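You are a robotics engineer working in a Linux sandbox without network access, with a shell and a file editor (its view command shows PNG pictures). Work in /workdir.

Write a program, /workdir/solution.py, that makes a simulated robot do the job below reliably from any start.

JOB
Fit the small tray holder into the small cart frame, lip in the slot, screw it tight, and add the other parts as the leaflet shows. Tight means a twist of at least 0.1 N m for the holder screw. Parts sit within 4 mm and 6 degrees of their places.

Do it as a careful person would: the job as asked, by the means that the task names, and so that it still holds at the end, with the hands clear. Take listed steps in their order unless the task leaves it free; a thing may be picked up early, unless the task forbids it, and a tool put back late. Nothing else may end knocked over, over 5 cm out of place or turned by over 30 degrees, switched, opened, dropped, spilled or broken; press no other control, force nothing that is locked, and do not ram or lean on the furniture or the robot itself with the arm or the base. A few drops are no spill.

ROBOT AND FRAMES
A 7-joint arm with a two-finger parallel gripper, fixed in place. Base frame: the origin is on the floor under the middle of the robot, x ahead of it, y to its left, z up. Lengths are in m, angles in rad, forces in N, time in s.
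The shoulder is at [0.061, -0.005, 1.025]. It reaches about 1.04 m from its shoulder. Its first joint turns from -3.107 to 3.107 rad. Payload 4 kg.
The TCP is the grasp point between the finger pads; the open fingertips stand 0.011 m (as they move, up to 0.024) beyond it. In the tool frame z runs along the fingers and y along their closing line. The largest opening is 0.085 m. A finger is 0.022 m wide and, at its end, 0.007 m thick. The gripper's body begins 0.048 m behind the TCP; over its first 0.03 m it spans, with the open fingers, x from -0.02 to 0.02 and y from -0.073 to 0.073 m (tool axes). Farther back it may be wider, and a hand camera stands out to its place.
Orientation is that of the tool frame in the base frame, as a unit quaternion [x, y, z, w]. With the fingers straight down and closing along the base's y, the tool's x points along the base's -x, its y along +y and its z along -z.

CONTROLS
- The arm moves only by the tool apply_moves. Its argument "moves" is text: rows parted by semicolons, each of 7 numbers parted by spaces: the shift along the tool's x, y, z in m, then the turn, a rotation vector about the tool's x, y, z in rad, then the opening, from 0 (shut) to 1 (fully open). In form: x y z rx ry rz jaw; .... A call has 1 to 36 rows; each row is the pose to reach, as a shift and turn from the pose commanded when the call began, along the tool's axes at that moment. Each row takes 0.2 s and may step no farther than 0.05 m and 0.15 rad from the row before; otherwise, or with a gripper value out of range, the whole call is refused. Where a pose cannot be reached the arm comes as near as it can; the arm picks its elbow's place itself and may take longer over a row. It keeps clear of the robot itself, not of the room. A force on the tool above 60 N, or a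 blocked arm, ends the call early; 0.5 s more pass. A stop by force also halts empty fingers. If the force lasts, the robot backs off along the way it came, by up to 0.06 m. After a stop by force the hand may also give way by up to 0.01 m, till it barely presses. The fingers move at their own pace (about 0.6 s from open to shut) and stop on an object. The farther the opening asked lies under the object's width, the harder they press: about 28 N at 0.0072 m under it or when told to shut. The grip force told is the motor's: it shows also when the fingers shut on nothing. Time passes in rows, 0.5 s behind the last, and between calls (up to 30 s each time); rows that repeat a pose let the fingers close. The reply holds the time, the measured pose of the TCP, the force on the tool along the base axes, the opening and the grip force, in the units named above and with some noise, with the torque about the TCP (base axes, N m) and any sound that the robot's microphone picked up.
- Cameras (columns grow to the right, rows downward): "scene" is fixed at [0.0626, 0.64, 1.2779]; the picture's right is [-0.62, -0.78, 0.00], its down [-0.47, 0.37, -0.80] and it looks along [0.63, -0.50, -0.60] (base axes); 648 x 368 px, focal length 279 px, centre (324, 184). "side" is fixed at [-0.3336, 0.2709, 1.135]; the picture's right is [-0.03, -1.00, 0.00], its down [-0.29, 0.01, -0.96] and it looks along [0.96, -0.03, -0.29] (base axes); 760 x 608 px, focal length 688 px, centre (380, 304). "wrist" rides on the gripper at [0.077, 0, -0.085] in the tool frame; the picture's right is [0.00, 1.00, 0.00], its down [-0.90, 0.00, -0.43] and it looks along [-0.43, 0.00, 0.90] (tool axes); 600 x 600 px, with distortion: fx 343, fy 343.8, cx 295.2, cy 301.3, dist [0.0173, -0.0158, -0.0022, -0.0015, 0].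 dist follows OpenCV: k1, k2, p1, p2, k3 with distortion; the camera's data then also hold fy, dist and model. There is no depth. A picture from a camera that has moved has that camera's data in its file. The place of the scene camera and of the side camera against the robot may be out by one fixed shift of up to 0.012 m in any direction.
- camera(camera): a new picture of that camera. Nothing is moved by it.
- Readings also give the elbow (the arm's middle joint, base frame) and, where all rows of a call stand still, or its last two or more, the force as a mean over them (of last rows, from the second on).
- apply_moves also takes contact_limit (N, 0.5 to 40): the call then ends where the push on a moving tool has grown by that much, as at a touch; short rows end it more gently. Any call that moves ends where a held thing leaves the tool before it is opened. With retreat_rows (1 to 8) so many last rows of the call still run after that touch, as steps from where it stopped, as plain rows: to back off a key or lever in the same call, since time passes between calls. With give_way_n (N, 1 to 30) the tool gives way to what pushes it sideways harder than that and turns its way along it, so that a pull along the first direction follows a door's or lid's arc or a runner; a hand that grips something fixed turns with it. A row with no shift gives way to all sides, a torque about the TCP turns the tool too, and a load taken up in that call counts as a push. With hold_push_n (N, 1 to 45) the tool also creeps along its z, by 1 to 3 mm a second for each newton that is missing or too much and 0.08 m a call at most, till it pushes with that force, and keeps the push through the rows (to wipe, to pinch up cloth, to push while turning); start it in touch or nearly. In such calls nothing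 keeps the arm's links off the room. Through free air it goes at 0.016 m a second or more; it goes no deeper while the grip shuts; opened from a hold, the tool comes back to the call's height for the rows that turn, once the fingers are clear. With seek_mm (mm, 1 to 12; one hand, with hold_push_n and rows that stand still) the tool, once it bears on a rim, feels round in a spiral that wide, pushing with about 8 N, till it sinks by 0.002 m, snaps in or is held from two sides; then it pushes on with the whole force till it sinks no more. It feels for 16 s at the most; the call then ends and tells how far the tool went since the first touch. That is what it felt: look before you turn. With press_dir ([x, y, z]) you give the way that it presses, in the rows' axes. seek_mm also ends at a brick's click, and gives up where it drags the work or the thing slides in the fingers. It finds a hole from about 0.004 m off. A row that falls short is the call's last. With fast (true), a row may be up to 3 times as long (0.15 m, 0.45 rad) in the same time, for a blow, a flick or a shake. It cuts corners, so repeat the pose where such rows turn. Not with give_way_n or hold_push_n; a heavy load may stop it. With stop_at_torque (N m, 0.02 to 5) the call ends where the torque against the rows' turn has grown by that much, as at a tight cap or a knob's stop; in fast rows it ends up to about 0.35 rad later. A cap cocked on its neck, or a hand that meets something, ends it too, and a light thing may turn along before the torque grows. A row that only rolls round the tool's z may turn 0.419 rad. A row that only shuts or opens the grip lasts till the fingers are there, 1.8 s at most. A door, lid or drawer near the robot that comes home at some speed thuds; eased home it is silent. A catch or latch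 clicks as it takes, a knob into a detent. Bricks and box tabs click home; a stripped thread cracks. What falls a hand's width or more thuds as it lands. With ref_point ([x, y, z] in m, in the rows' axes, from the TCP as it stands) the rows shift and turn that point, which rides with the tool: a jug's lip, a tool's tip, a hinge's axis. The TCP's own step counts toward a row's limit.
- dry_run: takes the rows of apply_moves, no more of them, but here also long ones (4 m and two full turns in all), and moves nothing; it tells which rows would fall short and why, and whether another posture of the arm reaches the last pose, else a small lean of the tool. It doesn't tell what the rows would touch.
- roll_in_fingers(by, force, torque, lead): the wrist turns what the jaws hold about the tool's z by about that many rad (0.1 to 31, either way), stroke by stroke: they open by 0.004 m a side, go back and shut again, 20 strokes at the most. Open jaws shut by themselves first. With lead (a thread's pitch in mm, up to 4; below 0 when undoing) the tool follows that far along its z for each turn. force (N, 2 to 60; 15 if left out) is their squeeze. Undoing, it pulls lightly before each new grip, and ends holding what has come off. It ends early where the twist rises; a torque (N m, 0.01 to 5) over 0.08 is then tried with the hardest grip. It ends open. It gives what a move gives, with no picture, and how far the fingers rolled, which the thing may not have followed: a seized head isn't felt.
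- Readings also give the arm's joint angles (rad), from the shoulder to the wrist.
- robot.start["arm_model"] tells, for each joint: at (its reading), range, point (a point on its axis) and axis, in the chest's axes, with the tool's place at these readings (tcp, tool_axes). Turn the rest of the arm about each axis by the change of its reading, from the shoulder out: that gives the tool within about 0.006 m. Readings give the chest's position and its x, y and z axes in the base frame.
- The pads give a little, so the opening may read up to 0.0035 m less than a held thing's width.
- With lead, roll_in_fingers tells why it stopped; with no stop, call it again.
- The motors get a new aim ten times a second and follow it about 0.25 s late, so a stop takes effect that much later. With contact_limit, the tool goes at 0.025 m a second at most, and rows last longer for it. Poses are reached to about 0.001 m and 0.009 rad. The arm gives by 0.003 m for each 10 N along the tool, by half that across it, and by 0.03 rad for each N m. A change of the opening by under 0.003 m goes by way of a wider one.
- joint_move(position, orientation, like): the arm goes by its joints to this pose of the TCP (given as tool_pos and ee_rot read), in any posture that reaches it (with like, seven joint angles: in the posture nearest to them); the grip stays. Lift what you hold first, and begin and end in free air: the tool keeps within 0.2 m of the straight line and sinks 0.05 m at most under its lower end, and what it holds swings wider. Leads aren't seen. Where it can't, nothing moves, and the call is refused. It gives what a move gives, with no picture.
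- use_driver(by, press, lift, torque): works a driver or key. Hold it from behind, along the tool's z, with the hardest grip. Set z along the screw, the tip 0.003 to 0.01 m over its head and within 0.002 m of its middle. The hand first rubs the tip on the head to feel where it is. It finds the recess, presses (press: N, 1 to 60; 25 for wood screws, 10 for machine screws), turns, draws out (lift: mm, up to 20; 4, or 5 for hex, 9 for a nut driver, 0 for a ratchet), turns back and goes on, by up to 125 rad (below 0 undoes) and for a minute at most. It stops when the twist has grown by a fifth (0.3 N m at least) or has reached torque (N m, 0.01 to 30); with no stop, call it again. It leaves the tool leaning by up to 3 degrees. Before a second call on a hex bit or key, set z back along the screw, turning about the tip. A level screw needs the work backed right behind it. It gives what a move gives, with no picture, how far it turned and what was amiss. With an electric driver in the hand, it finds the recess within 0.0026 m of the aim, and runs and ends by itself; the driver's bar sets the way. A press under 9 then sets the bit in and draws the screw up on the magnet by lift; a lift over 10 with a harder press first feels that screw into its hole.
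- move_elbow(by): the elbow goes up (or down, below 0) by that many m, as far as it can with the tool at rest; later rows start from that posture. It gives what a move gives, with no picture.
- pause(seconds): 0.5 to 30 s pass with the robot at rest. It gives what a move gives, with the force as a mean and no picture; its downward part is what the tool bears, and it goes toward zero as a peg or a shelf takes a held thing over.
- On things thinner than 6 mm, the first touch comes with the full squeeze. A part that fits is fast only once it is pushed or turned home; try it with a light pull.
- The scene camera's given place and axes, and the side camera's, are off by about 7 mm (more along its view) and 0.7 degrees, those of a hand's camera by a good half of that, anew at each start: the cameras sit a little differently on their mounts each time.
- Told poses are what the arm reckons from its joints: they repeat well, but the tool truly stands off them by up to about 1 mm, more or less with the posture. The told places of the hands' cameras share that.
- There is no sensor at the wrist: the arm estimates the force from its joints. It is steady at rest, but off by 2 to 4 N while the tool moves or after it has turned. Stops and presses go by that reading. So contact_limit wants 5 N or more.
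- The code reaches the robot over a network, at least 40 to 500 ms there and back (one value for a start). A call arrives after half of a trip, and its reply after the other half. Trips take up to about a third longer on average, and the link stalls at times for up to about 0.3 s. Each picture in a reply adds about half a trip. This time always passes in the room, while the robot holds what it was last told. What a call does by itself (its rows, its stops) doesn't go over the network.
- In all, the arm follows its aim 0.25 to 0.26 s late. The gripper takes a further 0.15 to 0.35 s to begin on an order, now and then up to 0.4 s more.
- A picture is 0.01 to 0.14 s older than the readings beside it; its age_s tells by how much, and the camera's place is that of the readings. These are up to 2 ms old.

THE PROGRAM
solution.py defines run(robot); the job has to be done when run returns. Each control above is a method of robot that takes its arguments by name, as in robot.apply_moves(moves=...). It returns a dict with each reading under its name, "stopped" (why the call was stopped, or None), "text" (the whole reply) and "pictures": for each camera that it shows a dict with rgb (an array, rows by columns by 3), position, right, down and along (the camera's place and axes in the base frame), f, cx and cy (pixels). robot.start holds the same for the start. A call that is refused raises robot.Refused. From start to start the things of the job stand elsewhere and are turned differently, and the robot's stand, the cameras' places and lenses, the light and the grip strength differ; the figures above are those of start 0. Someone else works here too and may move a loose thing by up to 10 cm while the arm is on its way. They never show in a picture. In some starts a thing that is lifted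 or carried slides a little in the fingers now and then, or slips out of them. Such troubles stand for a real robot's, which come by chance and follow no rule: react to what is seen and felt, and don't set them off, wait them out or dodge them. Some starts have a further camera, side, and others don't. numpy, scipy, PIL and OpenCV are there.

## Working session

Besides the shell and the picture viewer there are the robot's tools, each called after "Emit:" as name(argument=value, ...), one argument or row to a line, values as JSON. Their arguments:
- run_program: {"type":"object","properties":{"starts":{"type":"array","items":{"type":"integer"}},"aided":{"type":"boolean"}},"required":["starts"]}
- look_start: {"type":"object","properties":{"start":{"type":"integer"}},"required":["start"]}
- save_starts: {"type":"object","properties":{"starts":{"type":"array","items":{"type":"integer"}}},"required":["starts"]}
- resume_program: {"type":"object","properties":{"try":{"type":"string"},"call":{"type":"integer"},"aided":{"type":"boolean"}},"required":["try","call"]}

Start 0 reads:
clock: 0.0
tool_pos: [0.4846, -0.0992, 1.0803]
ee_rot: [0.0, 1.0, 0.001, -0.001]
ft_force: [0.0, 0.0, 0.0]
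wrist_torque: [0.0, 0.0, 0.0]
grip_width: 0.0852
gripper_force: 0.0
joint angles: [0.119, 0.312, 0.503, 1.403, -0.15, 1.466, -2.763]
elbow: [0.192, 0.01, 1.424]
chest position: [0.0001, -0.0001, 1.0247]
chest axes: [[1.0, -0.0002, 0.0], [0.0002, 1.0, 0.0], [0.0, 0.0, 1.0]]
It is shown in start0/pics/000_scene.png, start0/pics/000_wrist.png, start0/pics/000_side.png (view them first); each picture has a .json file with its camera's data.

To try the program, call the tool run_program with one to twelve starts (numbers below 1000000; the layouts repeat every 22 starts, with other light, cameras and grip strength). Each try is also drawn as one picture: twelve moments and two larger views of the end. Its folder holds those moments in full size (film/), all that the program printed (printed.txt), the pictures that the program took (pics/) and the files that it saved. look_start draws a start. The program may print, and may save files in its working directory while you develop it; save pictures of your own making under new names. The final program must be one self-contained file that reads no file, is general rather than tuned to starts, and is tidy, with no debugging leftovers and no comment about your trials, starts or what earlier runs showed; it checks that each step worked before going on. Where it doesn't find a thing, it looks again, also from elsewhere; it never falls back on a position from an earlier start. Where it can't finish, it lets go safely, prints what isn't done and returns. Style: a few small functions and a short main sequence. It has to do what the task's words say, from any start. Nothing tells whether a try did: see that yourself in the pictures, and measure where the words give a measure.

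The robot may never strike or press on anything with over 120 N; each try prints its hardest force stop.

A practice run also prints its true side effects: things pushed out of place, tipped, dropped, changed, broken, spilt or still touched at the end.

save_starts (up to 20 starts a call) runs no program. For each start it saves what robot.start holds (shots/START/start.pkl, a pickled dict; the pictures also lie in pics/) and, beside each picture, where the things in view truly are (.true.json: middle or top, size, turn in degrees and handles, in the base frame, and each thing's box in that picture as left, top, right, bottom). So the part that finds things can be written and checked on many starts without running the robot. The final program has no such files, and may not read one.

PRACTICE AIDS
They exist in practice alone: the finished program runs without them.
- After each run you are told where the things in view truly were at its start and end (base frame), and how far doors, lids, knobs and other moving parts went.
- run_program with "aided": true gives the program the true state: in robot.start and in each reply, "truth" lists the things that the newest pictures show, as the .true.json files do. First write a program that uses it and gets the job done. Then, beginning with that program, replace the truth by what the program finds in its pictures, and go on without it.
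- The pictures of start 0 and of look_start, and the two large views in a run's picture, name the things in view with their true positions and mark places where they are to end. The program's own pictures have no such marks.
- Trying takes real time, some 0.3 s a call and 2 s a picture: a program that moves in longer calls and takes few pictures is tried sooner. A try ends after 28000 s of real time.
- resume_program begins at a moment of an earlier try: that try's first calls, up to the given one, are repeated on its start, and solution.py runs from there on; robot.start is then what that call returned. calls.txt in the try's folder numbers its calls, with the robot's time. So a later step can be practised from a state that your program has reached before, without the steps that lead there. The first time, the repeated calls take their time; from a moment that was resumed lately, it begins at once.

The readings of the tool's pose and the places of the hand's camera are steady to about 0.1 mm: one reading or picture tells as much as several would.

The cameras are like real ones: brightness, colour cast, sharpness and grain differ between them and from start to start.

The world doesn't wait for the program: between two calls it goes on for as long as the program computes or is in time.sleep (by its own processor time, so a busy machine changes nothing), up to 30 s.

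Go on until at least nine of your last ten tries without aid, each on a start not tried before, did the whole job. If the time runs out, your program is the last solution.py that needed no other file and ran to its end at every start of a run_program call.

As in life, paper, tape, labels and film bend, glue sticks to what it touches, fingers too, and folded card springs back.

```bash
cd /workdir; ls -laR . | head -50; cat start0/pics/*.json; nproc; python3 -c "import cv2, scipy, numpy; print(cv2.__version__, scipy.__version__, numpy.__version__)"
```

```text
.:
total 16
drwxr-xr-x  4 agent agent 4096 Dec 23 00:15 .
drwxr-xr-x 22 root  root  4096 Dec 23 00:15 ..
drwxr-xr-x  2 agent agent 4096 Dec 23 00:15 pics
drwxr-xr-x  3 agent agent 4096 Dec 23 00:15 start0

./pics:
total 8
drwxr-xr-x 2 agent agent 4096 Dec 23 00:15 .
drwxr-xr-x 4 agent agent 4096 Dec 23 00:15 ..

./start0:
total 12
drwxr-xr-x 3 agent agent 4096 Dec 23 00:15 .
drwxr-xr-x 4 agent agent 4096 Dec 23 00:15 ..
drwxr-xr-x 2 agent agent 4096 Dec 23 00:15 pics

./start0/pics:
total 1360
drwxr-xr-x 2 agent agent   4096 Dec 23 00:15 .
drwxr-xr-x 3 agent agent   4096 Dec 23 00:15 ..
-rw-r--r-- 1 agent agent    190 Jan  1  1970 000_scene.json
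-rw-r--r-- 1 agent agent 324175 Jan  1  1970 000_scene.png
-rw-r--r-- 1 agent agent    198 Jan  1  1970 000_side.json
-rw-r--r-- 1 agent agent 628581 Jan  1  1970 000_side.png
-rw-r--r-- 1 agent agent    274 Jan  1  1970 000_wrist.json
-rw-r--r-- 1 agent agent 410561 Jan  1  1970 000_wrist.png
{"position": [0.0626, 0.64, 1.2779], "right": [-0.6213, -0.7836, 0.0], "down": [-0.4702, 0.3728, -0.8], "along": [0.6269, -0.497, -0.6], "f": 279.0, "cx": 324.0, "cy": 184.0, "age_s": 0.077}{"position": [-0.3336, 0.2709, 1.135], "right": [-0.0288, -0.9996, 0.0], "down": [-0.2909, 0.0084, -0.9567], "along": [0.9563, -0.0275, -0.291], "f": 687.5, "cx": 380.0, "cy": 304.0, "age_s": 0.096}{"position": [0.4074, -0.0995, 1.1642], "right": [-0.0001, 1.0, 0.001], "down": [0.9036, -0.0003, 0.4284], "along": [0.4284, 0.001, -0.9036], "f": 343.0, "cx": 295.2, "cy": 301.3, "fy": 343.8, "dist": [0.0173, -0.0158, -0.0022, -0.0015, 0], "model": "radial", "age_s": 0.09}2
4.12.0 1.16.1 2.3.5
```

View /workdir/start0/pics/000_scene.png

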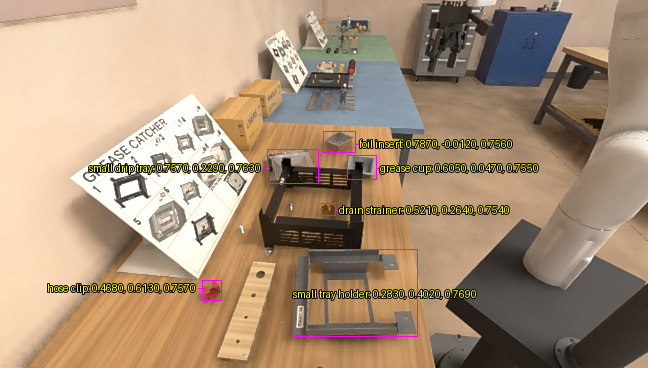

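View /workdir/start0/pics/000_wrist.png

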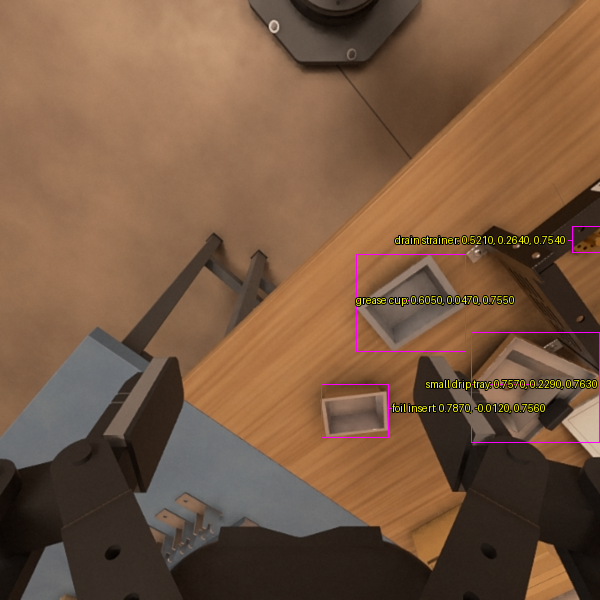

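View /workdir/start0/pics/000_side.png

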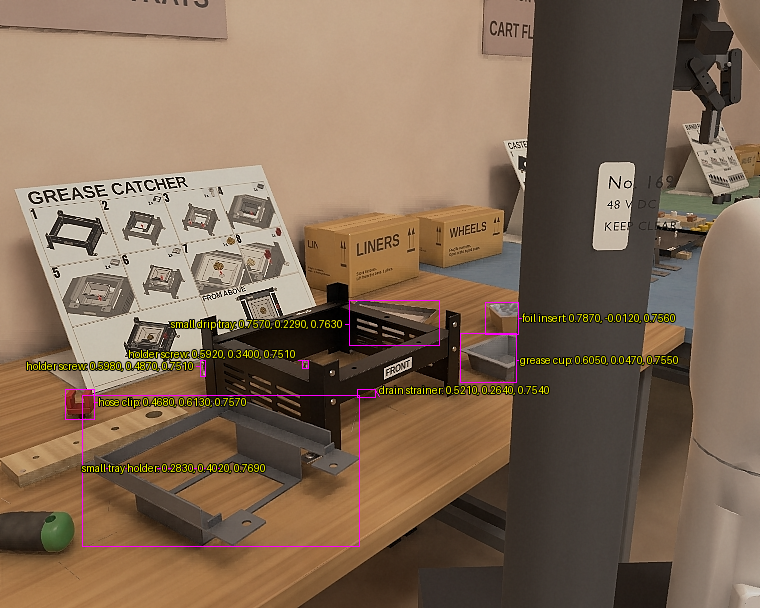

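Emit:
save_starts(
  starts=[0,1,2,3,4,5,6,7,8,9,10,11,12,13,14,15,16,17,18,19],
)

```text
shots/0: start.pkl, pics/000_scene.true.json, pics/000_wrist.true.json, pics/000_side.true.json
shots/1: start.pkl, pics/000_scene.true.json, pics/000_wrist.true.json, pics/000_side.true.json
shots/2: start.pkl, pics/000_scene.true.json, pics/000_wrist.true.json, pics/000_side.true.json
shots/3: start.pkl, pics/000_scene.true.json, pics/000_wrist.true.json, pics/000_side.true.json
shots/4: start.pkl, pics/000_scene.true.json, pics/000_wrist.true.json, pics/000_side.true.json
shots/5: start.pkl, pics/000_scene.true.json, pics/000_wrist.true.json, pics/000_side.true.json
shots/6: start.pkl, pics/000_scene.true.json, pics/000_wrist.true.json, pics/000_side.true.json
shots/7: start.pkl, pics/000_scene.true.json, pics/000_wrist.true.json, pics/000_side.true.json
shots/8: start.pkl, pics/000_scene.true.json, pics/000_wrist.true.json, pics/000_side.true.json
shots/9: start.pkl, pics/000_scene.true.json, pics/000_wrist.true.json, pics/000_side.true.json
shots/10: start.pkl, pics/000_scene.true.json, pics/000_wrist.true.json, pics/000_side.true.json
shots/11: start.pkl, pics/000_scene.true.json, pics/000_wrist.true.json, pics/000_side.true.json
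shots/12: start.pkl, pics/000_scene.true.json, pics/000_wrist.true.json, pics/000_side.true.json
shots/13: start.pkl, pics/000_scene.true.json, pics/000_wrist.true.json, pics/000_side.true.json
shots/14: start.pkl, pics/000_scene.true.json, pics/000_wrist.true.json, pics/000_side.true.json
shots/15: start.pkl, pics/000_scene.true.json, pics/000_wrist.true.json, pics/000_side.true.json
shots/16: start.pkl, pics/000_scene.true.json, pics/000_wrist.true.json, pics/000_side.true.json
shots/17: start.pkl, pics/000_scene.true.json, pics/000_wrist.true.json, pics/000_side.true.json
shots/18: start.pkl, pics/000_scene.true.json, pics/000_wrist.true.json, pics/000_side.true.json
shots/19: start.pkl, pics/000_scene.true.json, pics/000_wrist.true.json, pics/000_side.true.json
```

Emit:
look_start(
  start=1,
)

```text
clock: 0.0
tool_pos: [0.374, 0.0418, 1.1346]
ee_rot: [-0.001, 1.0, 0.0, 0.0]
ft_force: [0.0, 0.0, 0.0]
wrist_torque: [0.0, 0.0, 0.0]
grip_width: 0.0851
gripper_force: 0.0
joint angles: [1.876, -0.353, 1.309, 1.597, 0.342, 1.635, 2.583]
elbow: [0.112, -0.13, 1.422]
chest position: [-0.0001, -0.0, 1.0246]
chest axes: [[1.0, 0.0, 0.0], [0.0, 1.0, 0.0], [0.0, 0.0, 1.0]]
pictures: runs/002_start1/pics/000_scene.png, runs/002_start1/pics/000_wrist.png, runs/002_start1/pics/000_side.png
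```

```bash
cd /workdir; ls -R shots/0 runs; for f in shots/0/pics/*.true.json; do echo $f; cat $f; echo; done; python3 -c "
import pickle
d=pickle.load(open('shots/0/start.pkl','rb'))
for k,v in d.items():
    if k=='pictures':
        for c,p in v.items(): print(c,{a:(b if a!='rgb' else b.shape) for a,b in p.items()})
    else: print(k,v)
"
```

```text
runs:
002_start1

runs/002_start1:
pics

runs/002_start1/pics:
000_scene.json
000_scene.png
000_side.json
000_side.png
000_wrist.json
000_wrist.png

shots/0:
pics
start.pkl

shots/0/pics:
000_scene.json
000_scene.png
000_scene.true.json
000_side.json
000_side.png
000_side.true.json
000_wrist.json
000_wrist.png
000_wrist.true.json
shots/0/pics/000_scene.true.json
{"time_s": 0.0, "things": [{"name": "small tray holder", "centre": [0.283, 0.402, 0.769], "size": [0.17, 0.215, 0.058], "yaw": -38.0, "tilt": 0, "foot_top_z": [0.74, 0.798], "box": [293, 249, 417, 336]}, {"name": "grease cup", "centre": [0.605, 0.047, 0.755], "size": [0.11, 0.09, 0.03], "yaw": 129.0, "tilt": 0, "foot_top_z": [0.74, 0.77], "box": [347, 155, 376, 179]}, {"name": "foil insert", "centre": [0.787, -0.012, 0.756], "size": [0.097, 0.077, 0.033], "yaw": 98.0, "tilt": 0, "foot_top_z": [0.74, 0.773], "box": [323, 131, 355, 152]}, {"name": "small drip tray", "centre": [0.757, 0.229, 0.763], "size": [0.162, 0.152, 0.046], "yaw": 154.0, "tilt": 0, "foot_top_z": [0.74, 0.786], "box": [267, 149, 318, 183]}, {"name": "drain strainer", "centre": [0.521, 0.264, 0.754], "size": [0.04, 0.04, 0.028], "yaw": -140.0, "tilt": 0, "foot_top_z": [0.74, 0.768], "box": [321, 203, 335, 215]}, {"name": "holder screw", "centre": [0.598, 0.487, 0.751], "size": [0.011, 0.011, 0.022], "yaw": 141.0, "tilt": 0, "foot_top_z": [0.74, 0.762]}, {"name": "holder screw", "centre": [0.592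, 0.34, 0.751], "size": [0.011, 0.011, 0.022], "yaw": -101.0, "tilt": 0, "foot_top_z": [0.74, 0.762]}, {"name": "hose clip", "centre": [0.468, 0.613, 0.757], "size": [0.018, 0.028, 0.035], "yaw": 4.0, "tilt": 0, "foot_top_z": [0.74, 0.775], "box": [202, 280, 221, 300]}]}
shots/0/pics/000_side.true.json
{"time_s": 0.0, "things": [{"name": "small tray holder", "centre": [0.283, 0.402, 0.769], "size": [0.17, 0.215, 0.058], "yaw": -38.0, "tilt": 0, "foot_top_z": [0.74, 0.798], "box": [82, 395, 359, 546]}, {"name": "grease cup", "centre": [0.605, 0.047, 0.755], "size": [0.11, 0.09, 0.03], "yaw": 129.0, "tilt": 0, "foot_top_z": [0.74, 0.77], "box": [460, 333, 516, 382]}, {"name": "foil insert", "centre": [0.787, -0.012, 0.756], "size": [0.097, 0.077, 0.033], "yaw": 98.0, "tilt": 0, "foot_top_z": [0.74, 0.773], "box": [485, 302, 518, 334]}, {"name": "small drip tray", "centre": [0.757, 0.229, 0.763], "size": [0.162, 0.152, 0.046], "yaw": 154.0, "tilt": 0, "foot_top_z": [0.74, 0.786], "box": [349, 300, 439, 345]}, {"name": "drain strainer", "centre": [0.521, 0.264, 0.754], "size": [0.04, 0.04, 0.028], "yaw": -140.0, "tilt": 0, "foot_top_z": [0.74, 0.768], "box": [357, 389, 375, 397]}, {"name": "holder screw", "centre": [0.598, 0.487, 0.751], "size": [0.011, 0.011, 0.022], "yaw": 141.0, "tilt": 0, "foot_top_z": [0.74, 0.762], "box": [200, 360, 205, 376]}, {"name": "holder screw", "centre": [0.592, 0.34, 0.751], "size": [0.011, 0.011, 0.022], "yaw": -101.0, "tilt": 0, "foot_top_z": [0.74, 0.762], "box": [302, 360, 308, 368]}, {"name": "hose clip", "centre": [0.468, 0.613, 0.757], "size": [0.018, 0.028, 0.035], "yaw": 4.0, "tilt": 0, "foot_top_z": [0.74, 0.775], "box": [65, 389, 94, 419]}]}
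shots/0/pics/000_wrist.true.json
{"time_s": 0.0, "things": [{"name": "small tray holder", "centre": [0.283, 0.402, 0.769], "size": [0.17, 0.215, 0.058], "yaw": -38.0, "tilt": 0, "foot_top_z": [0.74, 0.798]}, {"name": "grease cup", "centre": [0.605, 0.047, 0.755], "size": [0.11, 0.09, 0.03], "yaw": 129.0, "tilt": 0, "foot_top_z": [0.74, 0.77], "box": [356, 254, 465, 351]}, {"name": "foil insert", "centre": [0.787, -0.012, 0.756], "size": [0.097, 0.077, 0.033], "yaw": 98.0, "tilt": 0, "foot_top_z": [0.74, 0.773], "box": [321, 384, 388, 437]}, {"name": "small drip tray", "centre": [0.757, 0.229, 0.763], "size": [0.162, 0.152, 0.046], "yaw": 154.0, "tilt": 0, "foot_top_z": [0.74, 0.786], "box": [471, 332, 599, 442]}, {"name": "drain strainer", "centre": [0.521, 0.264, 0.754], "size": [0.04, 0.04, 0.028], "yaw": -140.0, "tilt": 0, "foot_top_z": [0.74, 0.768], "box": [572, 226, 605, 252]}, {"name": "holder screw", "centre": [0.598, 0.487, 0.751], "size": [0.011, 0.011, 0.022], "yaw": 141.0, "tilt": 0, "foot_top_z": [0.74, 0.762]}, {"name": "holder screw", "centre": [0.592, 0.34, 0.751], "size": [0.011, 0.011, 0.022], "yaw": -101.0, "tilt": 0, "foot_top_z": [0.74, 0.762]}, {"name": "hose clip", "centre": [0.468, 0.613, 0.757], "size": [0.018, 0.028, 0.035], "yaw": 4.0, "tilt": 0, "foot_top_z": [0.74, 0.775]}]}
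stopped None
text clock: 0.0
tool_pos: [0.4846, -0.0992, 1.0803]
ee_rot: [0.0, 1.0, 0.001, -0.001]
ft_force: [0.0, 0.0, 0.0]
wrist_torque: [0.0, 0.0, 0.0]
grip_width: 0.0852
gripper_force: 0.0
joint angles: [0.119, 0.312, 0.503, 1.403, -0.15, 1.466, -2.763]
elbow: [0.192, 0.01, 1.424]
chest position: [0.0001, -0.0001, 1.0247]
chest axes: [[1.0, -0.0002, 0.0], [0.0002, 1.0, 0.0], [0.0, 0.0, 1.0]]
clock 0.0
tool_pos [0.4846, -0.0992, 1.0803]
ee_rot [0.0, 1.0, 0.001, -0.001]
ft_force [0.0, 0.0, 0.0]
wrist_torque [0.0, 0.0, 0.0]
grip_width 0.0852
gripper_force 0.0
joint angles [0.119, 0.312, 0.503, 1.403, -0.15, 1.466, -2.763]
elbow [0.192, 0.01, 1.424]
chest position [0.0001, -0.0001, 1.0247]
chest axes [[1.0, -0.0002, 0.0], [0.0002, 1.0, 0.0], [0.0, 0.0, 1.0]]
scene {'position': array([0.0626, 0.64  , 1.2779]), 'right': array([-0.6213, -0.7836,  0.    ]), 'down': array([-0.4702,  0.3728, -0.8   ]), 'along': array([ 0.6269, -0.497 , -0.6   ]), 'f': 279.0, 'cx': 324.0, 'cy': 184.0, 'age_s': 0.077, 'rgb': (368, 648, 3)}
wrist {'position': array([ 0.4074, -0.0995,  1.1642]), 'right': array([-1.e-04,  1.e+00,  1.e-03]), 'down': array([ 9.036e-01, -3.000e-04,  4.284e-01]), 'along': array([ 0.4284,  0.001 , -0.9036]), 'f': 343.0, 'cx': 295.2, 'cy': 301.3, 'fy': 343.8, 'dist': array([ 0.0173, -0.0158, -0.0022, -0.0015,  0.    ]), 'model': 'radial', 'age_s': 0.09, 'rgb': (600, 600, 3)}
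side {'position': array([-0.3336,  0.2709,  1.135 ]), 'right': array([-0.0288, -0.9996,  0.    ]), 'down': array([-0.2909,  0.0084, -0.9567]), 'along': array([ 0.9563, -0.0275, -0.291 ]), 'f': 687.5, 'cx': 380.0, 'cy': 304.0, 'age_s': 0.096, 'rgb': (608, 760, 3)}
arm_model {'at': [0.11956, 0.31259, 0.50248, 1.40272, -0.1501, 1.46608, -2.76251], 'range': [[-3.05433, 3.05433], [-2.19911, 2.19911], [-3.05433, 3.05433], [0.03491, 2.53073], [-3.05433, 3.05433], [-2.04204, 2.04204], [-3.05433, 3.05433]], 'point': [[0.06, 0.0, -0.1284], [0.0606, -0.0053, 0.0], [0.1256, -0.004, 0.2002], [0.1921, 0.0097, 0.3994], [0.3869, -0.061, 0.3763], [0.4849, -0.0998, 0.365], [0.4847, -0.0994, 0.1975]], 'axis': [[0.0, 0.0, 1.0], [-0.1192, 0.9929, 0.0], [-0.3053, -0.0367, -0.9515], [0.3505, 0.9248, -0.1481], [-0.924, 0.3673, 0.1065], [0.3695, 0.9292, 0.0005], [0.0016, -0.0012, 1.0]], 'slides': [False, False, False, False, False, False, False], 'tcp': [0.4844, -0.0992, 0.0555], 'tool_axes': [[-1.0, -0.0006, 0.0016], [-0.0006, 1.0, 0.0012], [-0.0016, 0.0012, -1.0]]}
```

View /workdir/runs/002_start1/pics/000_scene.png

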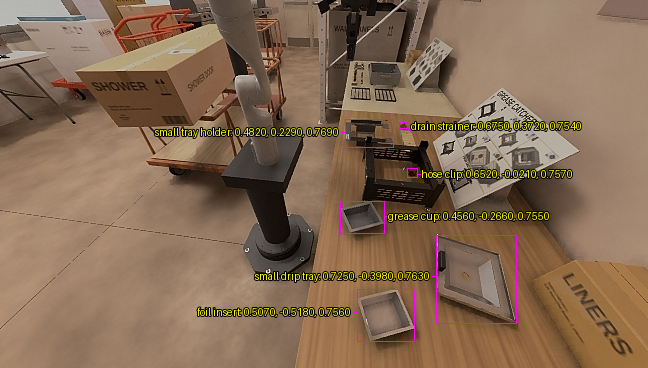

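View /workdir/runs/002_start1/pics/000_side.png

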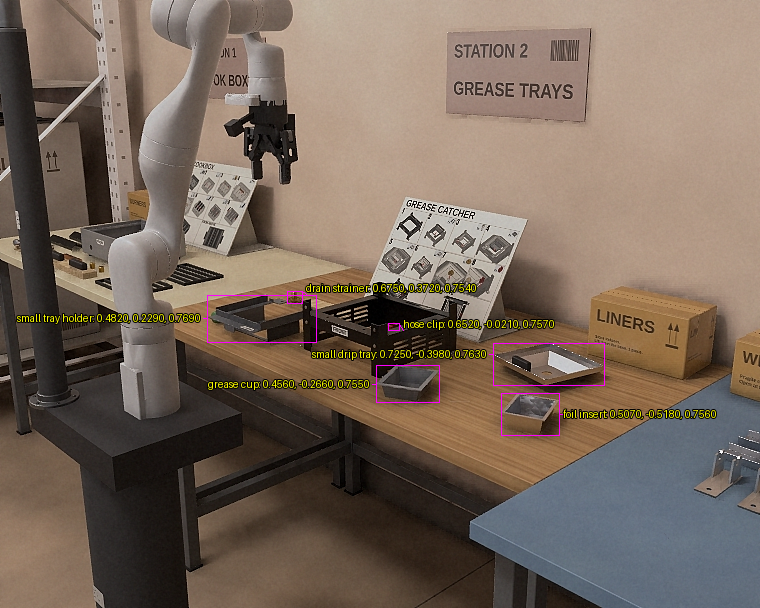

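View /workdir/runs/002_start1/pics/000_wrist.png

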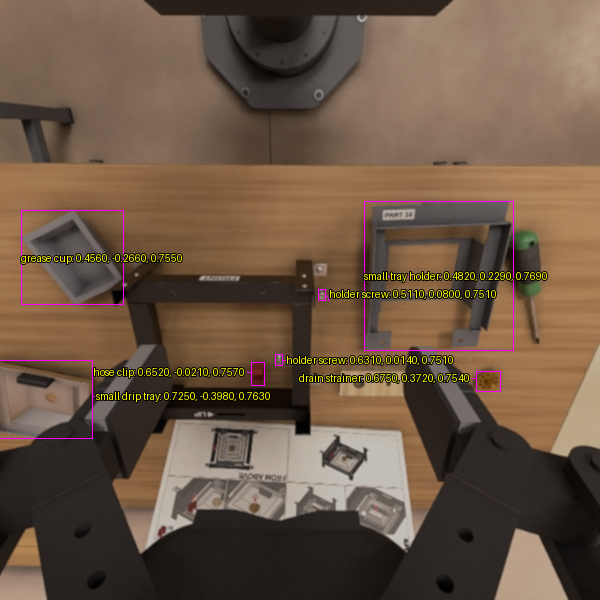

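Emit:
save_starts(
  starts=[20,21,22,23,24,25,26,27,28,29,30,31,32,33,34,35,36,37,38,39],
)

```text
shots/20: start.pkl, pics/000_scene.true.json, pics/000_wrist.true.json, pics/000_side.true.json
shots/21: start.pkl, pics/000_scene.true.json, pics/000_wrist.true.json, pics/000_side.true.json
shots/22: start.pkl, pics/000_scene.true.json, pics/000_wrist.true.json, pics/000_side.true.json
shots/23: start.pkl, pics/000_scene.true.json, pics/000_wrist.true.json, pics/000_side.true.json
shots/24: start.pkl, pics/000_scene.true.json, pics/000_wrist.true.json, pics/000_side.true.json
shots/25: start.pkl, pics/000_scene.true.json, pics/000_wrist.true.json, pics/000_side.true.json
shots/26: start.pkl, pics/000_scene.true.json, pics/000_wrist.true.json, pics/000_side.true.json
shots/27: start.pkl, pics/000_scene.true.json, pics/000_wrist.true.json, pics/000_side.true.json
shots/28: start.pkl, pics/000_scene.true.json, pics/000_wrist.true.json, pics/000_side.true.json
shots/29: start.pkl, pics/000_scene.true.json, pics/000_wrist.true.json, pics/000_side.true.json
shots/30: start.pkl, pics/000_scene.true.json, pics/000_wrist.true.json, pics/000_side.true.json
shots/31: start.pkl, pics/000_scene.true.json, pics/000_wrist.true.json, pics/000_side.true.json
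shots/32: start.pkl, pics/000_scene.true.json, pics/000_wrist.true.json, pics/000_side.true.json
shots/33: start.pkl, pics/000_scene.true.json, pics/000_wrist.true.json, pics/000_side.true.json
shots/34: start.pkl, pics/000_scene.true.json, pics/000_wrist.true.json, pics/000_side.true.json
shots/35: start.pkl, pics/000_scene.true.json, pics/000_wrist.true.json, pics/000_side.true.json
shots/36: start.pkl, pics/000_scene.true.json, pics/000_wrist.true.json, pics/000_side.true.json
shots/37: start.pkl, pics/000_scene.true.json, pics/000_wrist.true.json, pics/000_side.true.json
shots/38: start.pkl, pics/000_scene.true.json, pics/000_wrist.true.json, pics/000_side.true.json
shots/39: start.pkl, pics/000_scene.true.json, pics/000_wrist.true.json, pics/000_side.true.json
```

```bash
cd /workdir; mkdir -p dev; cat > dev/ov.py <<'E'
import pickle,json,cv2,numpy as np,sys
for s in range(24):
    d=pickle.load(open(f'shots/{s}/start.pkl','rb'))
    print('START',s,d['tool_pos'],[k for k in d if k in('scene','side','wrist')],d['chest position'],d['joint angles'], d['scene']['position'])
    for t in json.load(open(f'shots/{s}/pics/000_scene.true.json'))['things']:
        print('   ',t['name'],t['centre'],t['size'],t['yaw'],t['tilt'],t['foot_top_z'])
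E
python3 dev/ov.py
```

```text
Traceback (most recent call last):
  File "/workdir/dev/ov.py", line 4, in <module>
    print('START',s,d['tool_pos'],[k for k in d if k in('scene','side','wrist')],d['chest position'],d['joint angles'], d['scene']['position'])
                                                                                                                        ~^^^^^^^^^
KeyError: 'scene'
```

```bash
cd /workdir; sed -i "s/\[k for k in d if k in('scene','side','wrist')\]/list(d['pictures'])/; s/d\['scene'\]/d['pictures']['scene']/" dev/ov.py; python3 dev/ov.py | sed 's/small //; s/, /,/g' | cut -c1-200 | awk '/START/{print; next}{print $1,$2,$3,$4,$5,$6}'
```

```text
START 0 [0.4846,-0.0992,1.0803] ['scene','wrist','side'] [0.0001,-0.0001,1.0247] [0.119,0.312,0.503,1.403,-0.15,1.466,-2.763] [0.0626 0.64   1.2779]
tray holder [0.283,0.402,0.769] [0.17,0.215,0.058] -38.0 0
grease cup [0.605,0.047,0.755] [0.11,0.09,0.03] 129.0 0
foil insert [0.787,-0.012,0.756] [0.097,0.077,0.033] 98.0 0
drip tray [0.757,0.229,0.763] [0.162,0.152,0.046] 154.0 0
drain strainer [0.521,0.264,0.754] [0.04,0.04,0.028] -140.0 0
holder screw [0.598,0.487,0.751] [0.011,0.011,0.022] 141.0 0
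holder screw [0.592,0.34,0.751] [0.011,0.011,0.022] -101.0 0
hose clip [0.468,0.613,0.757] [0.018,0.028,0.035] 4.0 0
START 1 [0.374,0.0418,1.1346] ['scene','wrist','side'] [-0.0001,-0.0,1.0246] [1.876,-0.353,1.309,1.597,0.342,1.635,2.583] [ 0.3978 -0.6358  1.2759]
tray holder [0.482,0.229,0.769] [0.17,0.215,0.058] 92.0 0
grease cup [0.456,-0.266,0.755] [0.11,0.09,0.03] 25.0 0
foil insert [0.507,-0.518,0.756] [0.097,0.077,0.033] 20.0 0
drip tray [0.725,-0.398,0.763] [0.162,0.152,0.046] -104.0 0
drain strainer [0.675,0.372,0.754] [0.04,0.04,0.028] -57.0 0
holder screw [0.511,0.08,0.751] [0.011,0.011,0.022] 129.0 0
holder screw [0.631,0.014,0.751] [0.011,0.011,0.022] -120.0 0
hose clip [0.652,-0.021,0.757] [0.018,0.028,0.035] -89.0 0
START 2 [0.4218,0.0076,1.0648] ['scene','wrist','side'] [-0.0,0.0001,1.0248] [2.1,-0.654,1.377,1.686,0.641,1.593,2.388] [0.4058 0.6366 1.276 ]
tray holder [0.331,0.285,0.769] [0.17,0.215,0.058] -41.0 0
grease cup [0.521,0.148,0.755] [0.11,0.09,0.03] 139.0 0
foil insert [0.802,-0.247,0.756] [0.097,0.077,0.033] -121.0 0
drip tray [0.779,-0.035,0.763] [0.162,0.152,0.046] -48.0 0
drain strainer [0.655,0.148,0.754] [0.04,0.04,0.028] 74.0 0
holder screw [0.506,0.255,0.751] [0.011,0.011,0.022] 135.0 0
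holder screw [0.514,0.289,0.751] [0.011,0.011,0.022] -80.0 0
hose clip [0.417,0.392,0.749] [0.018,0.028,0.035] 66.0 90
START 3 [0.2511,-0.3402,1.0914] ['scene','wrist','side'] [-0.0001,0.0001,1.0248] [-1.049,0.185,0.021,1.504,-0.005,1.45,-2.073] [ 0.2173 -0.6415  1.4319]
tray holder [0.48,-0.155,0.769] [0.17,0.215,0.058] -130.0 0
grease cup [0.086,-0.446,0.755] [0.11,0.09,0.03] 150.0 0
foil insert [-0.016,-0.617,0.756] [0.097,0.077,0.033] 131.0 0
drip tray [0.224,-0.612,0.763] [0.162,0.152,0.046] 139.0 0
drain strainer [0.224,-0.287,0.754] [0.04,0.04,0.028] 119.0 0
holder screw [0.418,-0.379,0.751] [0.011,0.011,0.022] 159.0 0
holder screw [0.804,-0.347,0.751] [0.011,0.011,0.022] 142.0 0
hose clip [0.326,-0.354,0.757] [0.018,0.028,0.035] 76.0 0
START 4 [0.4876,0.2403,1.0799] ['scene','wrist','side'] [0.0001,0.0001,1.0249] [0.272,0.466,-0.41,1.182,0.182,1.527,2.491] [ 0.4093 -0.4935  1.4334]
tray holder [0.573,0.07,0.769] [0.17,0.215,0.058] -89.0 0
grease cup [0.461,-0.251,0.755] [0.11,0.09,0.03] -79.0 0
foil insert [0.519,-0.562,0.756] [0.097,0.077,0.033] -109.0 0
drip tray [0.699,-0.527,0.763] [0.162,0.152,0.046] -87.0 0
drain strainer [0.478,-0.063,0.754] [0.04,0.04,0.028] -55.0 0
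holder screw [0.794,-0.074,0.751] [0.011,0.011,0.022] 134.0 0
holder screw [0.707,0.203,0.751] [0.011,0.011,0.022] 43.0 0
hose clip [0.577,-0.222,0.757] [0.018,0.028,0.035] -122.0 0
cross screwdriver [0.528,0.242,0.755] [0.204,0.034,0.031] 2.0 0
START 5 [0.3153,-0.335,1.0594] ['scene','wrist','side'] [0.0001,-0.0,1.0249] [-0.89,0.271,0.044,1.497,-0.01,1.374,-2.206] [0.391 0.49  1.435]
tray holder [0.482,0.101,0.769] [0.17,0.215,0.058] -166.0 0
grease cup [0.396,-0.292,0.755] [0.11,0.09,0.03] 109.0 0
foil insert [0.439,-0.527,0.756] [0.097,0.077,0.033] -156.0 0
drip tray [0.638,-0.425,0.763] [0.162,0.152,0.046] -134.0 0
drain strainer [0.744,-0.053,0.754] [0.04,0.04,0.028] 73.0 0
holder screw [0.575,-0.224,0.751] [0.011,0.011,0.022] 175.0 0
hose clip [0.733,-0.171,0.757] [0.018,0.028,0.035] 101.0 0
START 6 [0.4269,0.1716,1.0881] ['scene','wrist','side'] [0.0,-0.0001,1.0247] [-0.106,0.298,-0.742,1.45,0.201,1.468,2.508] [ 0.0588 -0.6374  1.2769]
tray holder [0.446,0.131,0.769] [0.17,0.215,0.058] -93.0 0
grease cup [0.512,-0.182,0.755] [0.11,0.09,0.03] 147.0 0
foil insert [0.394,-0.623,0.756] [0.097,0.077,0.033] -63.0 0
drip tray [0.58,-0.512,0.763] [0.162,0.152,0.046] 9.0 0
drain strainer [0.719,0.171,0.754] [0.04,0.04,0.028] -150.0 0
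holder screw [0.721,0.243,0.751] [0.011,0.011,0.022] -109.0 0
hose clip [0.678,-0.012,0.757] [0.018,0.028,0.035] 158.0 0
cross screwdriver [0.487,0.283,0.755] [0.204,0.034,0.031] 7.0 0
START 7 [0.3381,-0.3545,1.0528] ['scene','wrist','side'] [0.0,0.0,1.0249] [-0.881,0.344,0.04,1.414,-0.014,1.386,-2.22] [ 0.3915 -0.6448  1.2725]
tray holder [0.337,-0.144,0.769] [0.17,0.215,0.058] -87.0 0
grease cup [0.303,-0.65,0.755] [0.11,0.09,0.03] 65.0 0
foil insert [0.304,-0.828,0.756] [0.097,0.077,0.033] 102.0 0
drip tray [0.532,-0.684,0.763] [0.162,0.152,0.046] 55.0 0
drain strainer [0.393,-0.465,0.754] [0.04,0.04,0.028] 7.0 0
holder screw [0.513,-0.405,0.751] [0.011,0.011,0.022] 123.0 0
holder screw [0.604,0.032,0.751] [0.011,0.011,0.022] -74.0 0
hose clip [0.358,-0.361,0.757] [0.018,0.028,0.035] -158.0 0
START 8 [0.4612,0.287,1.0654] ['scene','wrist','side'] [-0.0002,-0.0001,1.0249] [0.476,0.457,-0.239,1.216,0.105,1.48,2.438] [0.3985 0.4975 1.4301]
tray holder [0.126,0.472,0.769] [0.17,0.215,0.058] 70.0 0
grease cup [0.339,0.337,0.755] [0.11,0.09,0.03] 150.0 0
foil insert [0.447,0.098,0.756] [0.097,0.077,0.033] -152.0 0
drip tray [0.627,0.177,0.763] [0.162,0.152,0.046] 117.0 0
drain strainer [0.207,0.787,0.754] [0.04,0.04,0.028] -117.0 0
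holder screw [0.395,0.423,0.751] [0.011,0.011,0.022] 65.0 0
holder screw [0.351,0.447,0.751] [0.011,0.011,0.022] 25.0 0
hose clip [0.318,0.666,0.749] [0.018,0.028,0.035] 73.0 90
grease catcher leaflet [0.604,0.586,0.873] [0.42,0.193,0.265] -51.0
START 9 [0.4934,-0.2282,1.0686] ['scene','wrist','side'] [0.0,-0.0,1.0246] [-0.119,0.466,0.623,1.246,-0.267,1.51,-2.435] [0.0653 0.4953 1.4377]
tray holder [0.395,0.023,0.769] [0.17,0.215,0.058] -90.0 0
grease cup [0.337,-0.465,0.755] [0.11,0.09,0.03] -168.0 0
foil insert [0.422,-0.684,0.756] [0.097,0.077,0.033] -38.0 0
drip tray [0.557,-0.435,0.763] [0.162,0.152,0.046] -22.0 0
drain strainer [0.546,0.238,0.754] [0.04,0.04,0.028] -71.0 0
holder screw [0.5,-0.29,0.751] [0.011,0.011,0.022] -144.0 0
hose clip [0.517,-0.228,0.757] [0.018,0.028,0.035] -58.0 0
grease catcher leaflet [0.788,-0.278,0.873] [0.42,0.193,0.265] -91.0
START 10 [0.4893,0.0319,1.0576] ['scene','wrist','side'] [-0.0001,0.0001,1.0246] [-0.606,0.49,-1.086,1.447,0.433,1.461,2.665] [ 0.4039 -0.4884  1.2739]
tray holder [0.406,0.334,0.769] [0.17,0.215,0.058] -85.0 0
grease cup [0.37,-0.215,0.755] [0.11,0.09,0.03] 115.0 0
foil insert [0.32,-0.361,0.756] [0.097,0.077,0.033] -65.0 0
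drip tray [0.575,-0.264,0.763] [0.162,0.152,0.046] 178.0 0
drain strainer [0.622,0.126,0.754] [0.04,0.04,0.028] 5.0 0
holder screw [0.327,0.092,0.751] [0.011,0.011,0.022] 14.0 0
holder screw [0.488,0.088,0.751] [0.011,0.011,0.022] 43.0 0
hose clip [0.745,0.313,0.757] [0.018,0.028,0.035] 63.0 0
grease catcher leaflet [0.818,0.044,0.873] [0.42,0.193,0.265] -90.0
START 11 [0.4307,-0.2176,1.098] ['scene','wrist','side'] [0.0001,-0.0,1.0248] [0.002,0.321,0.775,1.382,-0.223,1.525,-2.386] [0.2343 0.6404 1.4394]
tray holder [0.478,0.202,0.769] [0.17,0.215,0.058] -72.0 0
grease cup [0.428,-0.336,0.755] [0.11,0.09,0.03] -102.0 0
foil insert [0.602,-0.455,0.756] [0.097,0.077,0.033] -52.0 0
drip tray [0.64,-0.282,0.763] [0.162,0.152,0.046] 170.0 0
drain strainer [0.636,-0.12,0.754] [0.04,0.04,0.028] -115.0 0
holder screw [0.645,-0.07,0.751] [0.011,0.011,0.022] 107.0 0
holder screw [0.775,0.294,0.751] [0.011,0.011,0.022] -115.0 0
hose clip [0.636,0.257,0.757] [0.018,0.028,0.035] 27.0 0
START 12 [0.3267,-0.2844,1.0396] ['scene','wrist','side'] [0.0,-0.0001,1.0248] [-0.81,0.209,0.012,1.642,-0.003,1.29,-2.318] [ 0.3984 -0.4937  1.4309]
tray holder [0.445,0.185,0.769] [0.17,0.215,0.058] 87.0 0
grease cup [0.545,-0.139,0.755] [0.11,0.09,0.03] 151.0 0
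foil insert [0.538,-0.561,0.756] [0.097,0.077,0.033] -97.0 0
drip tray [0.458,-0.354,0.763] [0.162,0.152,0.046] -153.0 0
drain strainer [0.538,0.046,0.754] [0.04,0.04,0.028] -108.0 0
holder screw [0.513,-0.046,0.751] [0.011,0.011,0.022] -127.0 0
holder screw [0.755,0.229,0.751] [0.011,0.011,0.022] 50.0 0
hose clip [0.664,-0.116,0.757] [0.018,0.028,0.035] -103.0 0
START 13 [0.4423,0.0029,1.0514] ['scene','wrist','side'] [-0.0001,-0.0,1.0248] [2.164,-0.723,1.407,1.663,0.712,1.609,2.365] [ 0.2251 -0.491   1.4327]
tray holder [0.429,0.17,0.769] [0.17,0.215,0.058] -99.0 0
grease cup [0.39,-0.352,0.755] [0.11,0.09,0.03] 111.0 0
foil insert [0.388,-0.53,0.756] [0.097,0.077,0.033] 151.0 0
drip tray [0.628,-0.449,0.763] [0.162,0.152,0.046] 37.0 0
drain strainer [0.696,0.019,0.754] [0.04,0.04,0.028] 121.0 0
holder screw [0.499,-0.063,0.751] [0.011,0.011,0.022] -177.0 0
holder screw [0.572,0.08,0.751] [0.011,0.011,0.022] 92.0 0
hose clip [0.683,0.283,0.757] [0.018,0.028,0.035] 109.0 0
cross screwdriver [0.467,0.324,0.755] [0.204,0.034,0.031] -10.0 0
START 14 [0.4584,0.0352,1.0808] ['scene','wrist','side'] [-0.0,-0.0001,1.0245] [1.037,0.635,1.705,1.532,-0.632,1.681,-2.52] [ 0.0661 -0.6476  1.2782]
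tray holder [0.537,-0.081,0.769] [0.17,0.215,0.058] -130.0 0
grease cup [0.205,-0.356,0.755] [0.11,0.09,0.03] 136.0 0
foil insert [0.134,-0.483,0.756] [0.097,0.077,0.033] 138.0 0
drip tray [0.315,-0.575,0.763] [0.162,0.152,0.046] -92.0 0
drain strainer [0.476,-0.244,0.754] [0.04,0.04,0.028] 157.0 0
holder screw [0.777,-0.063,0.751] [0.011,0.011,0.022] -27.0 0
holder screw [0.638,-0.358,0.751] [0.011,0.011,0.022] -115.0 0
hose clip [0.703,-0.298,0.757] [0.018,0.028,0.035] 130.0 0
cross screwdriver [0.623,0.014,0.755] [0.204,0.034,0.031] -45.0 0
START 15 [0.4971,-0.2188,1.0486] ['scene','wrist','side'] [-0.0002,-0.0002,1.0248] [-0.134,0.463,0.548,1.3,-0.237,1.443,-2.477] [ 0.4052 -0.641   1.4327]
tray holder [0.469,0.049,0.769] [0.17,0.215,0.058] 173.0 0
grease cup [0.482,-0.392,0.755] [0.11,0.09,0.03] -6.0 0
foil insert [0.388,-0.54,0.756] [0.097,0.077,0.033] 134.0 0
drip tray [0.66,-0.471,0.763] [0.162,0.152,0.046] -6.0 0
drain strainer [0.729,0.102,0.754] [0.04,0.04,0.028] 90.0 0
holder screw [0.84,0.095,0.751] [0.011,0.011,0.022] 117.0 0
holder screw [0.716,-0.228,0.751] [0.011,0.011,0.022] -76.0 0
hose clip [0.565,-0.153,0.757] [0.018,0.028,0.035] -179.0 0
grease catcher leaflet [0.867,-0.257,0.873] [0.42,0.193,0.265] -91.0
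START 16 [0.4596,-0.0169,1.0618] ['scene','wrist','side'] [0.0,0.0001,1.0247] [2.173,-0.766,1.398,1.585,0.757,1.679,2.403] [ 0.0641 -0.6447  1.2765]
tray holder [0.723,-0.038,0.769] [0.17,0.215,0.058] -135.0 0
grease cup [0.292,-0.415,0.755] [0.11,0.09,0.03] 17.0 0
foil insert [0.177,-0.538,0.756] [0.097,0.077,0.033] -135.0 0
drip tray [0.47,-0.576,0.763] [0.162,0.152,0.046] -60.0 0
drain strainer [0.53,-0.117,0.754] [0.04,0.04,0.028] -43.0 0
holder screw [0.669,-0.281,0.751] [0.011,0.011,0.022] 158.0 0
hose clip [0.704,-0.209,0.757] [0.018,0.028,0.035] -113.0 0
START 17 [0.4587,-0.0338,1.0704] ['scene','wrist','side'] [0.0002,0.0,1.0248] [2.131,-0.749,1.401,1.56,0.744,1.693,2.461] [0.4087 0.4878 1.2765]
tray holder [0.397,0.139,0.769] [0.17,0.215,0.058] -1.0 0
grease cup [0.57,-0.071,0.755] [0.11,0.09,0.03] -92.0 0
foil insert [0.455,-0.615,0.756] [0.097,0.077,0.033] 16.0 0
drip tray [0.484,-0.403,0.763] [0.162,0.152,0.046] 19.0 0
drain strainer [0.529,0.188,0.754] [0.04,0.04,0.028] 147.0 0
holder screw [0.742,0.153,0.751] [0.011,0.011,0.022] 74.0 0
holder screw [0.685,0.232,0.751] [0.011,0.011,0.022] -101.0 0
hose clip [0.704,-0.027,0.757] [0.018,0.028,0.035] 152.0 0
START 18 [0.262,-0.271,1.1227] ['scene','wrist','side'] [-0.0001,0.0001,1.0248] [-0.918,0.054,0.019,1.559,-0.002,1.527,-2.208] [ 0.4051 -0.4924  1.432 ]
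tray holder [0.374,0.126,0.769] [0.17,0.215,0.058] -92.0 0
grease cup [0.42,-0.349,0.755] [0.11,0.09,0.03] 50.0 0
foil insert [0.342,-0.561,0.756] [0.097,0.077,0.033] -19.0 0
drip tray [0.593,-0.429,0.763] [0.162,0.152,0.046] 1.0 0
drain strainer [0.527,-0.171,0.754] [0.04,0.04,0.028] -127.0 0
holder screw [0.509,-0.077,0.751] [0.011,0.011,0.022] -101.0 0
holder screw [0.512,0.162,0.751] [0.011,0.011,0.022] 15.0 0
hose clip [0.398,-0.014,0.757] [0.018,0.028,0.035] -146.0 0
START 19 [0.4483,0.1015,1.1134] ['scene','wrist','side'] [-0.0,0.0001,1.0248] [-0.536,0.449,-1.258,1.377,0.426,1.616,2.468] [ 0.0651 -0.6467  1.4371]
tray holder [0.496,-0.002,0.769] [0.17,0.215,0.058] -88.0 0
grease cup [0.506,-0.491,0.755] [0.11,0.09,0.03] 138.0 0
foil insert [0.446,-0.701,0.756] [0.097,0.077,0.033] 54.0 0
drip tray [0.719,-0.601,0.763] [0.162,0.152,0.046] -116.0 0
drain strainer [0.595,-0.236,0.754] [0.04,0.04,0.028] 122.0 0
holder screw [0.63,0.032,0.751] [0.011,0.011,0.022] 68.0 0
holder screw [0.741,0.052,0.751] [0.011,0.011,0.022] -90.0 0
hose clip [0.743,0.093,0.749] [0.018,0.028,0.035] 177.0 90
cross screwdriver [0.629,0.188,0.755] [0.204,0.034,0.031] -1.0 0
START 20 [0.4308,-0.161,1.0804] ['scene','wrist','side'] [0.0001,0.0001,1.0249] [0.108,0.246,0.686,1.51,-0.157,1.44,-2.56] [0.4057 0.6397 1.4337]
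tray holder [0.271,0.383,0.769] [0.17,0.215,0.058] -45.0 0
grease cup [0.412,0.107,0.755] [0.11,0.09,0.03] -117.0 0
foil insert [0.753,-0.137,0.756] [0.097,0.077,0.033] -151.0 0
drip tray [0.724,0.091,0.763] [0.162,0.152,0.046] 55.0 0
drain strainer [0.579,0.232,0.754] [0.04,0.04,0.028] 56.0 0
holder screw [0.602,0.376,0.751] [0.011,0.011,0.022] -148.0 0
holder screw [0.571,0.165,0.751] [0.011,0.011,0.022] -9.0 0
hose clip [0.282,0.163,0.757] [0.018,0.028,0.035] -39.0 0
START 21 [0.4207,-0.1841,1.12] ['scene','wrist','side'] [0.0001,0.0,1.0248] [-0.105,0.222,0.49,1.388,-0.105,1.555,-2.557] [0.227  0.4891 1.4345]
tray holder [0.341,0.302,0.769] [0.17,0.215,0.058] -58.0 0
grease cup [0.618,-0.072,0.755] [0.11,0.09,0.03] 112.0 0
foil insert [0.704,-0.195,0.756] [0.097,0.077,0.033] -27.0 0
drip tray [0.857,-0.039,0.763] [0.162,0.152,0.046] -121.0 0
drain strainer [0.657,0.118,0.754] [0.04,0.04,0.028] -23.0 0
holder screw [0.497,0.499,0.751] [0.011,0.011,0.022] -37.0 0
holder screw [0.524,0.567,0.751] [0.011,0.011,0.022] -84.0 0
hose clip [0.585,0.432,0.757] [0.018,0.028,0.035] -92.0 0
START 22 [0.4535,-0.1405,1.0627] ['scene','wrist','side'] [-0.0,-0.0001,1.0249] [0.124,0.288,0.641,1.513,-0.173,1.4,-2.616] [0.0528 0.489  1.4333]
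tray holder [0.283,0.402,0.769] [0.17,0.215,0.058] -38.0 0
grease cup [0.605,0.047,0.755] [0.11,0.09,0.03] 129.0 0
foil insert [0.787,-0.012,0.756] [0.097,0.077,0.033] 98.0 0
drip tray [0.757,0.229,0.763] [0.162,0.152,0.046] 154.0 0
drain strainer [0.521,0.264,0.754] [0.04,0.04,0.028] -140.0 0
holder screw [0.598,0.487,0.751] [0.011,0.011,0.022] 141.0 0
holder screw [0.592,0.34,0.751] [0.011,0.011,0.022] -101.0 0
hose clip [0.468,0.613,0.757] [0.018,0.028,0.035] 4.0 0
START 23 [0.432,-0.3297,1.0715] ['scene','wrist','side'] [-0.0001,-0.0001,1.0247] [-0.522,0.456,0.349,1.203,-0.15,1.506,-2.292] [ 0.0584 -0.6364  1.4378]
tray holder [0.482,0.229,0.769] [0.17,0.215,0.058] 92.0 0
grease cup [0.456,-0.266,0.755] [0.11,0.09,0.03] 25.0 0
foil insert [0.507,-0.518,0.756] [0.097,0.077,0.033] 20.0 0
drip tray [0.725,-0.398,0.763] [0.162,0.152,0.046] -104.0 0
drain strainer [0.675,0.372,0.754] [0.04,0.04,0.028] -57.0 0
holder screw [0.631,0.014,0.751] [0.011,0.011,0.022] -120.0 0
hose clip [0.652,-0.021,0.757] [0.018,0.028,0.035] -89.0 0
```

```bash
cd /workdir; cat > dev/mont.py <<'E'
import cv2,sys,numpy as np
def mont(files,cols,out,scale=1.0):
    ims=[cv2.imread(f) if isinstance(f,str) else f for f in files]
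    ims=[cv2.resize(i,None,fx=scale,fy=scale,interpolation=cv2.INTER_AREA if scale<1 else cv2.INTER_CUBIC) for i in ims]
    h=max(i.shape[0] for i in ims);w=max(i.shape[1] for i in ims)
    rows=(len(ims)+cols-1)//cols
    M=np.zeros((rows*h,cols*w,3),np.uint8)
    for k,i in enumerate(ims):
        M[k//cols*h:k//cols*h+i.shape[0],k%cols*w:k%cols*w+i.shape[1]]=i
    cv2.imwrite(out,M)
if __name__=='__main__':
    mont(sys.argv[4:],int(sys.argv[2]),sys.argv[1],float(sys.argv[3]))
E
python3 dev/mont.py /tmp/m.png 3 1 $(for s in 2 3 4 5 6 7 8 9 10 ; do echo shots/$s/pics/000_scene.png; done)
```

```text
(no output)
```

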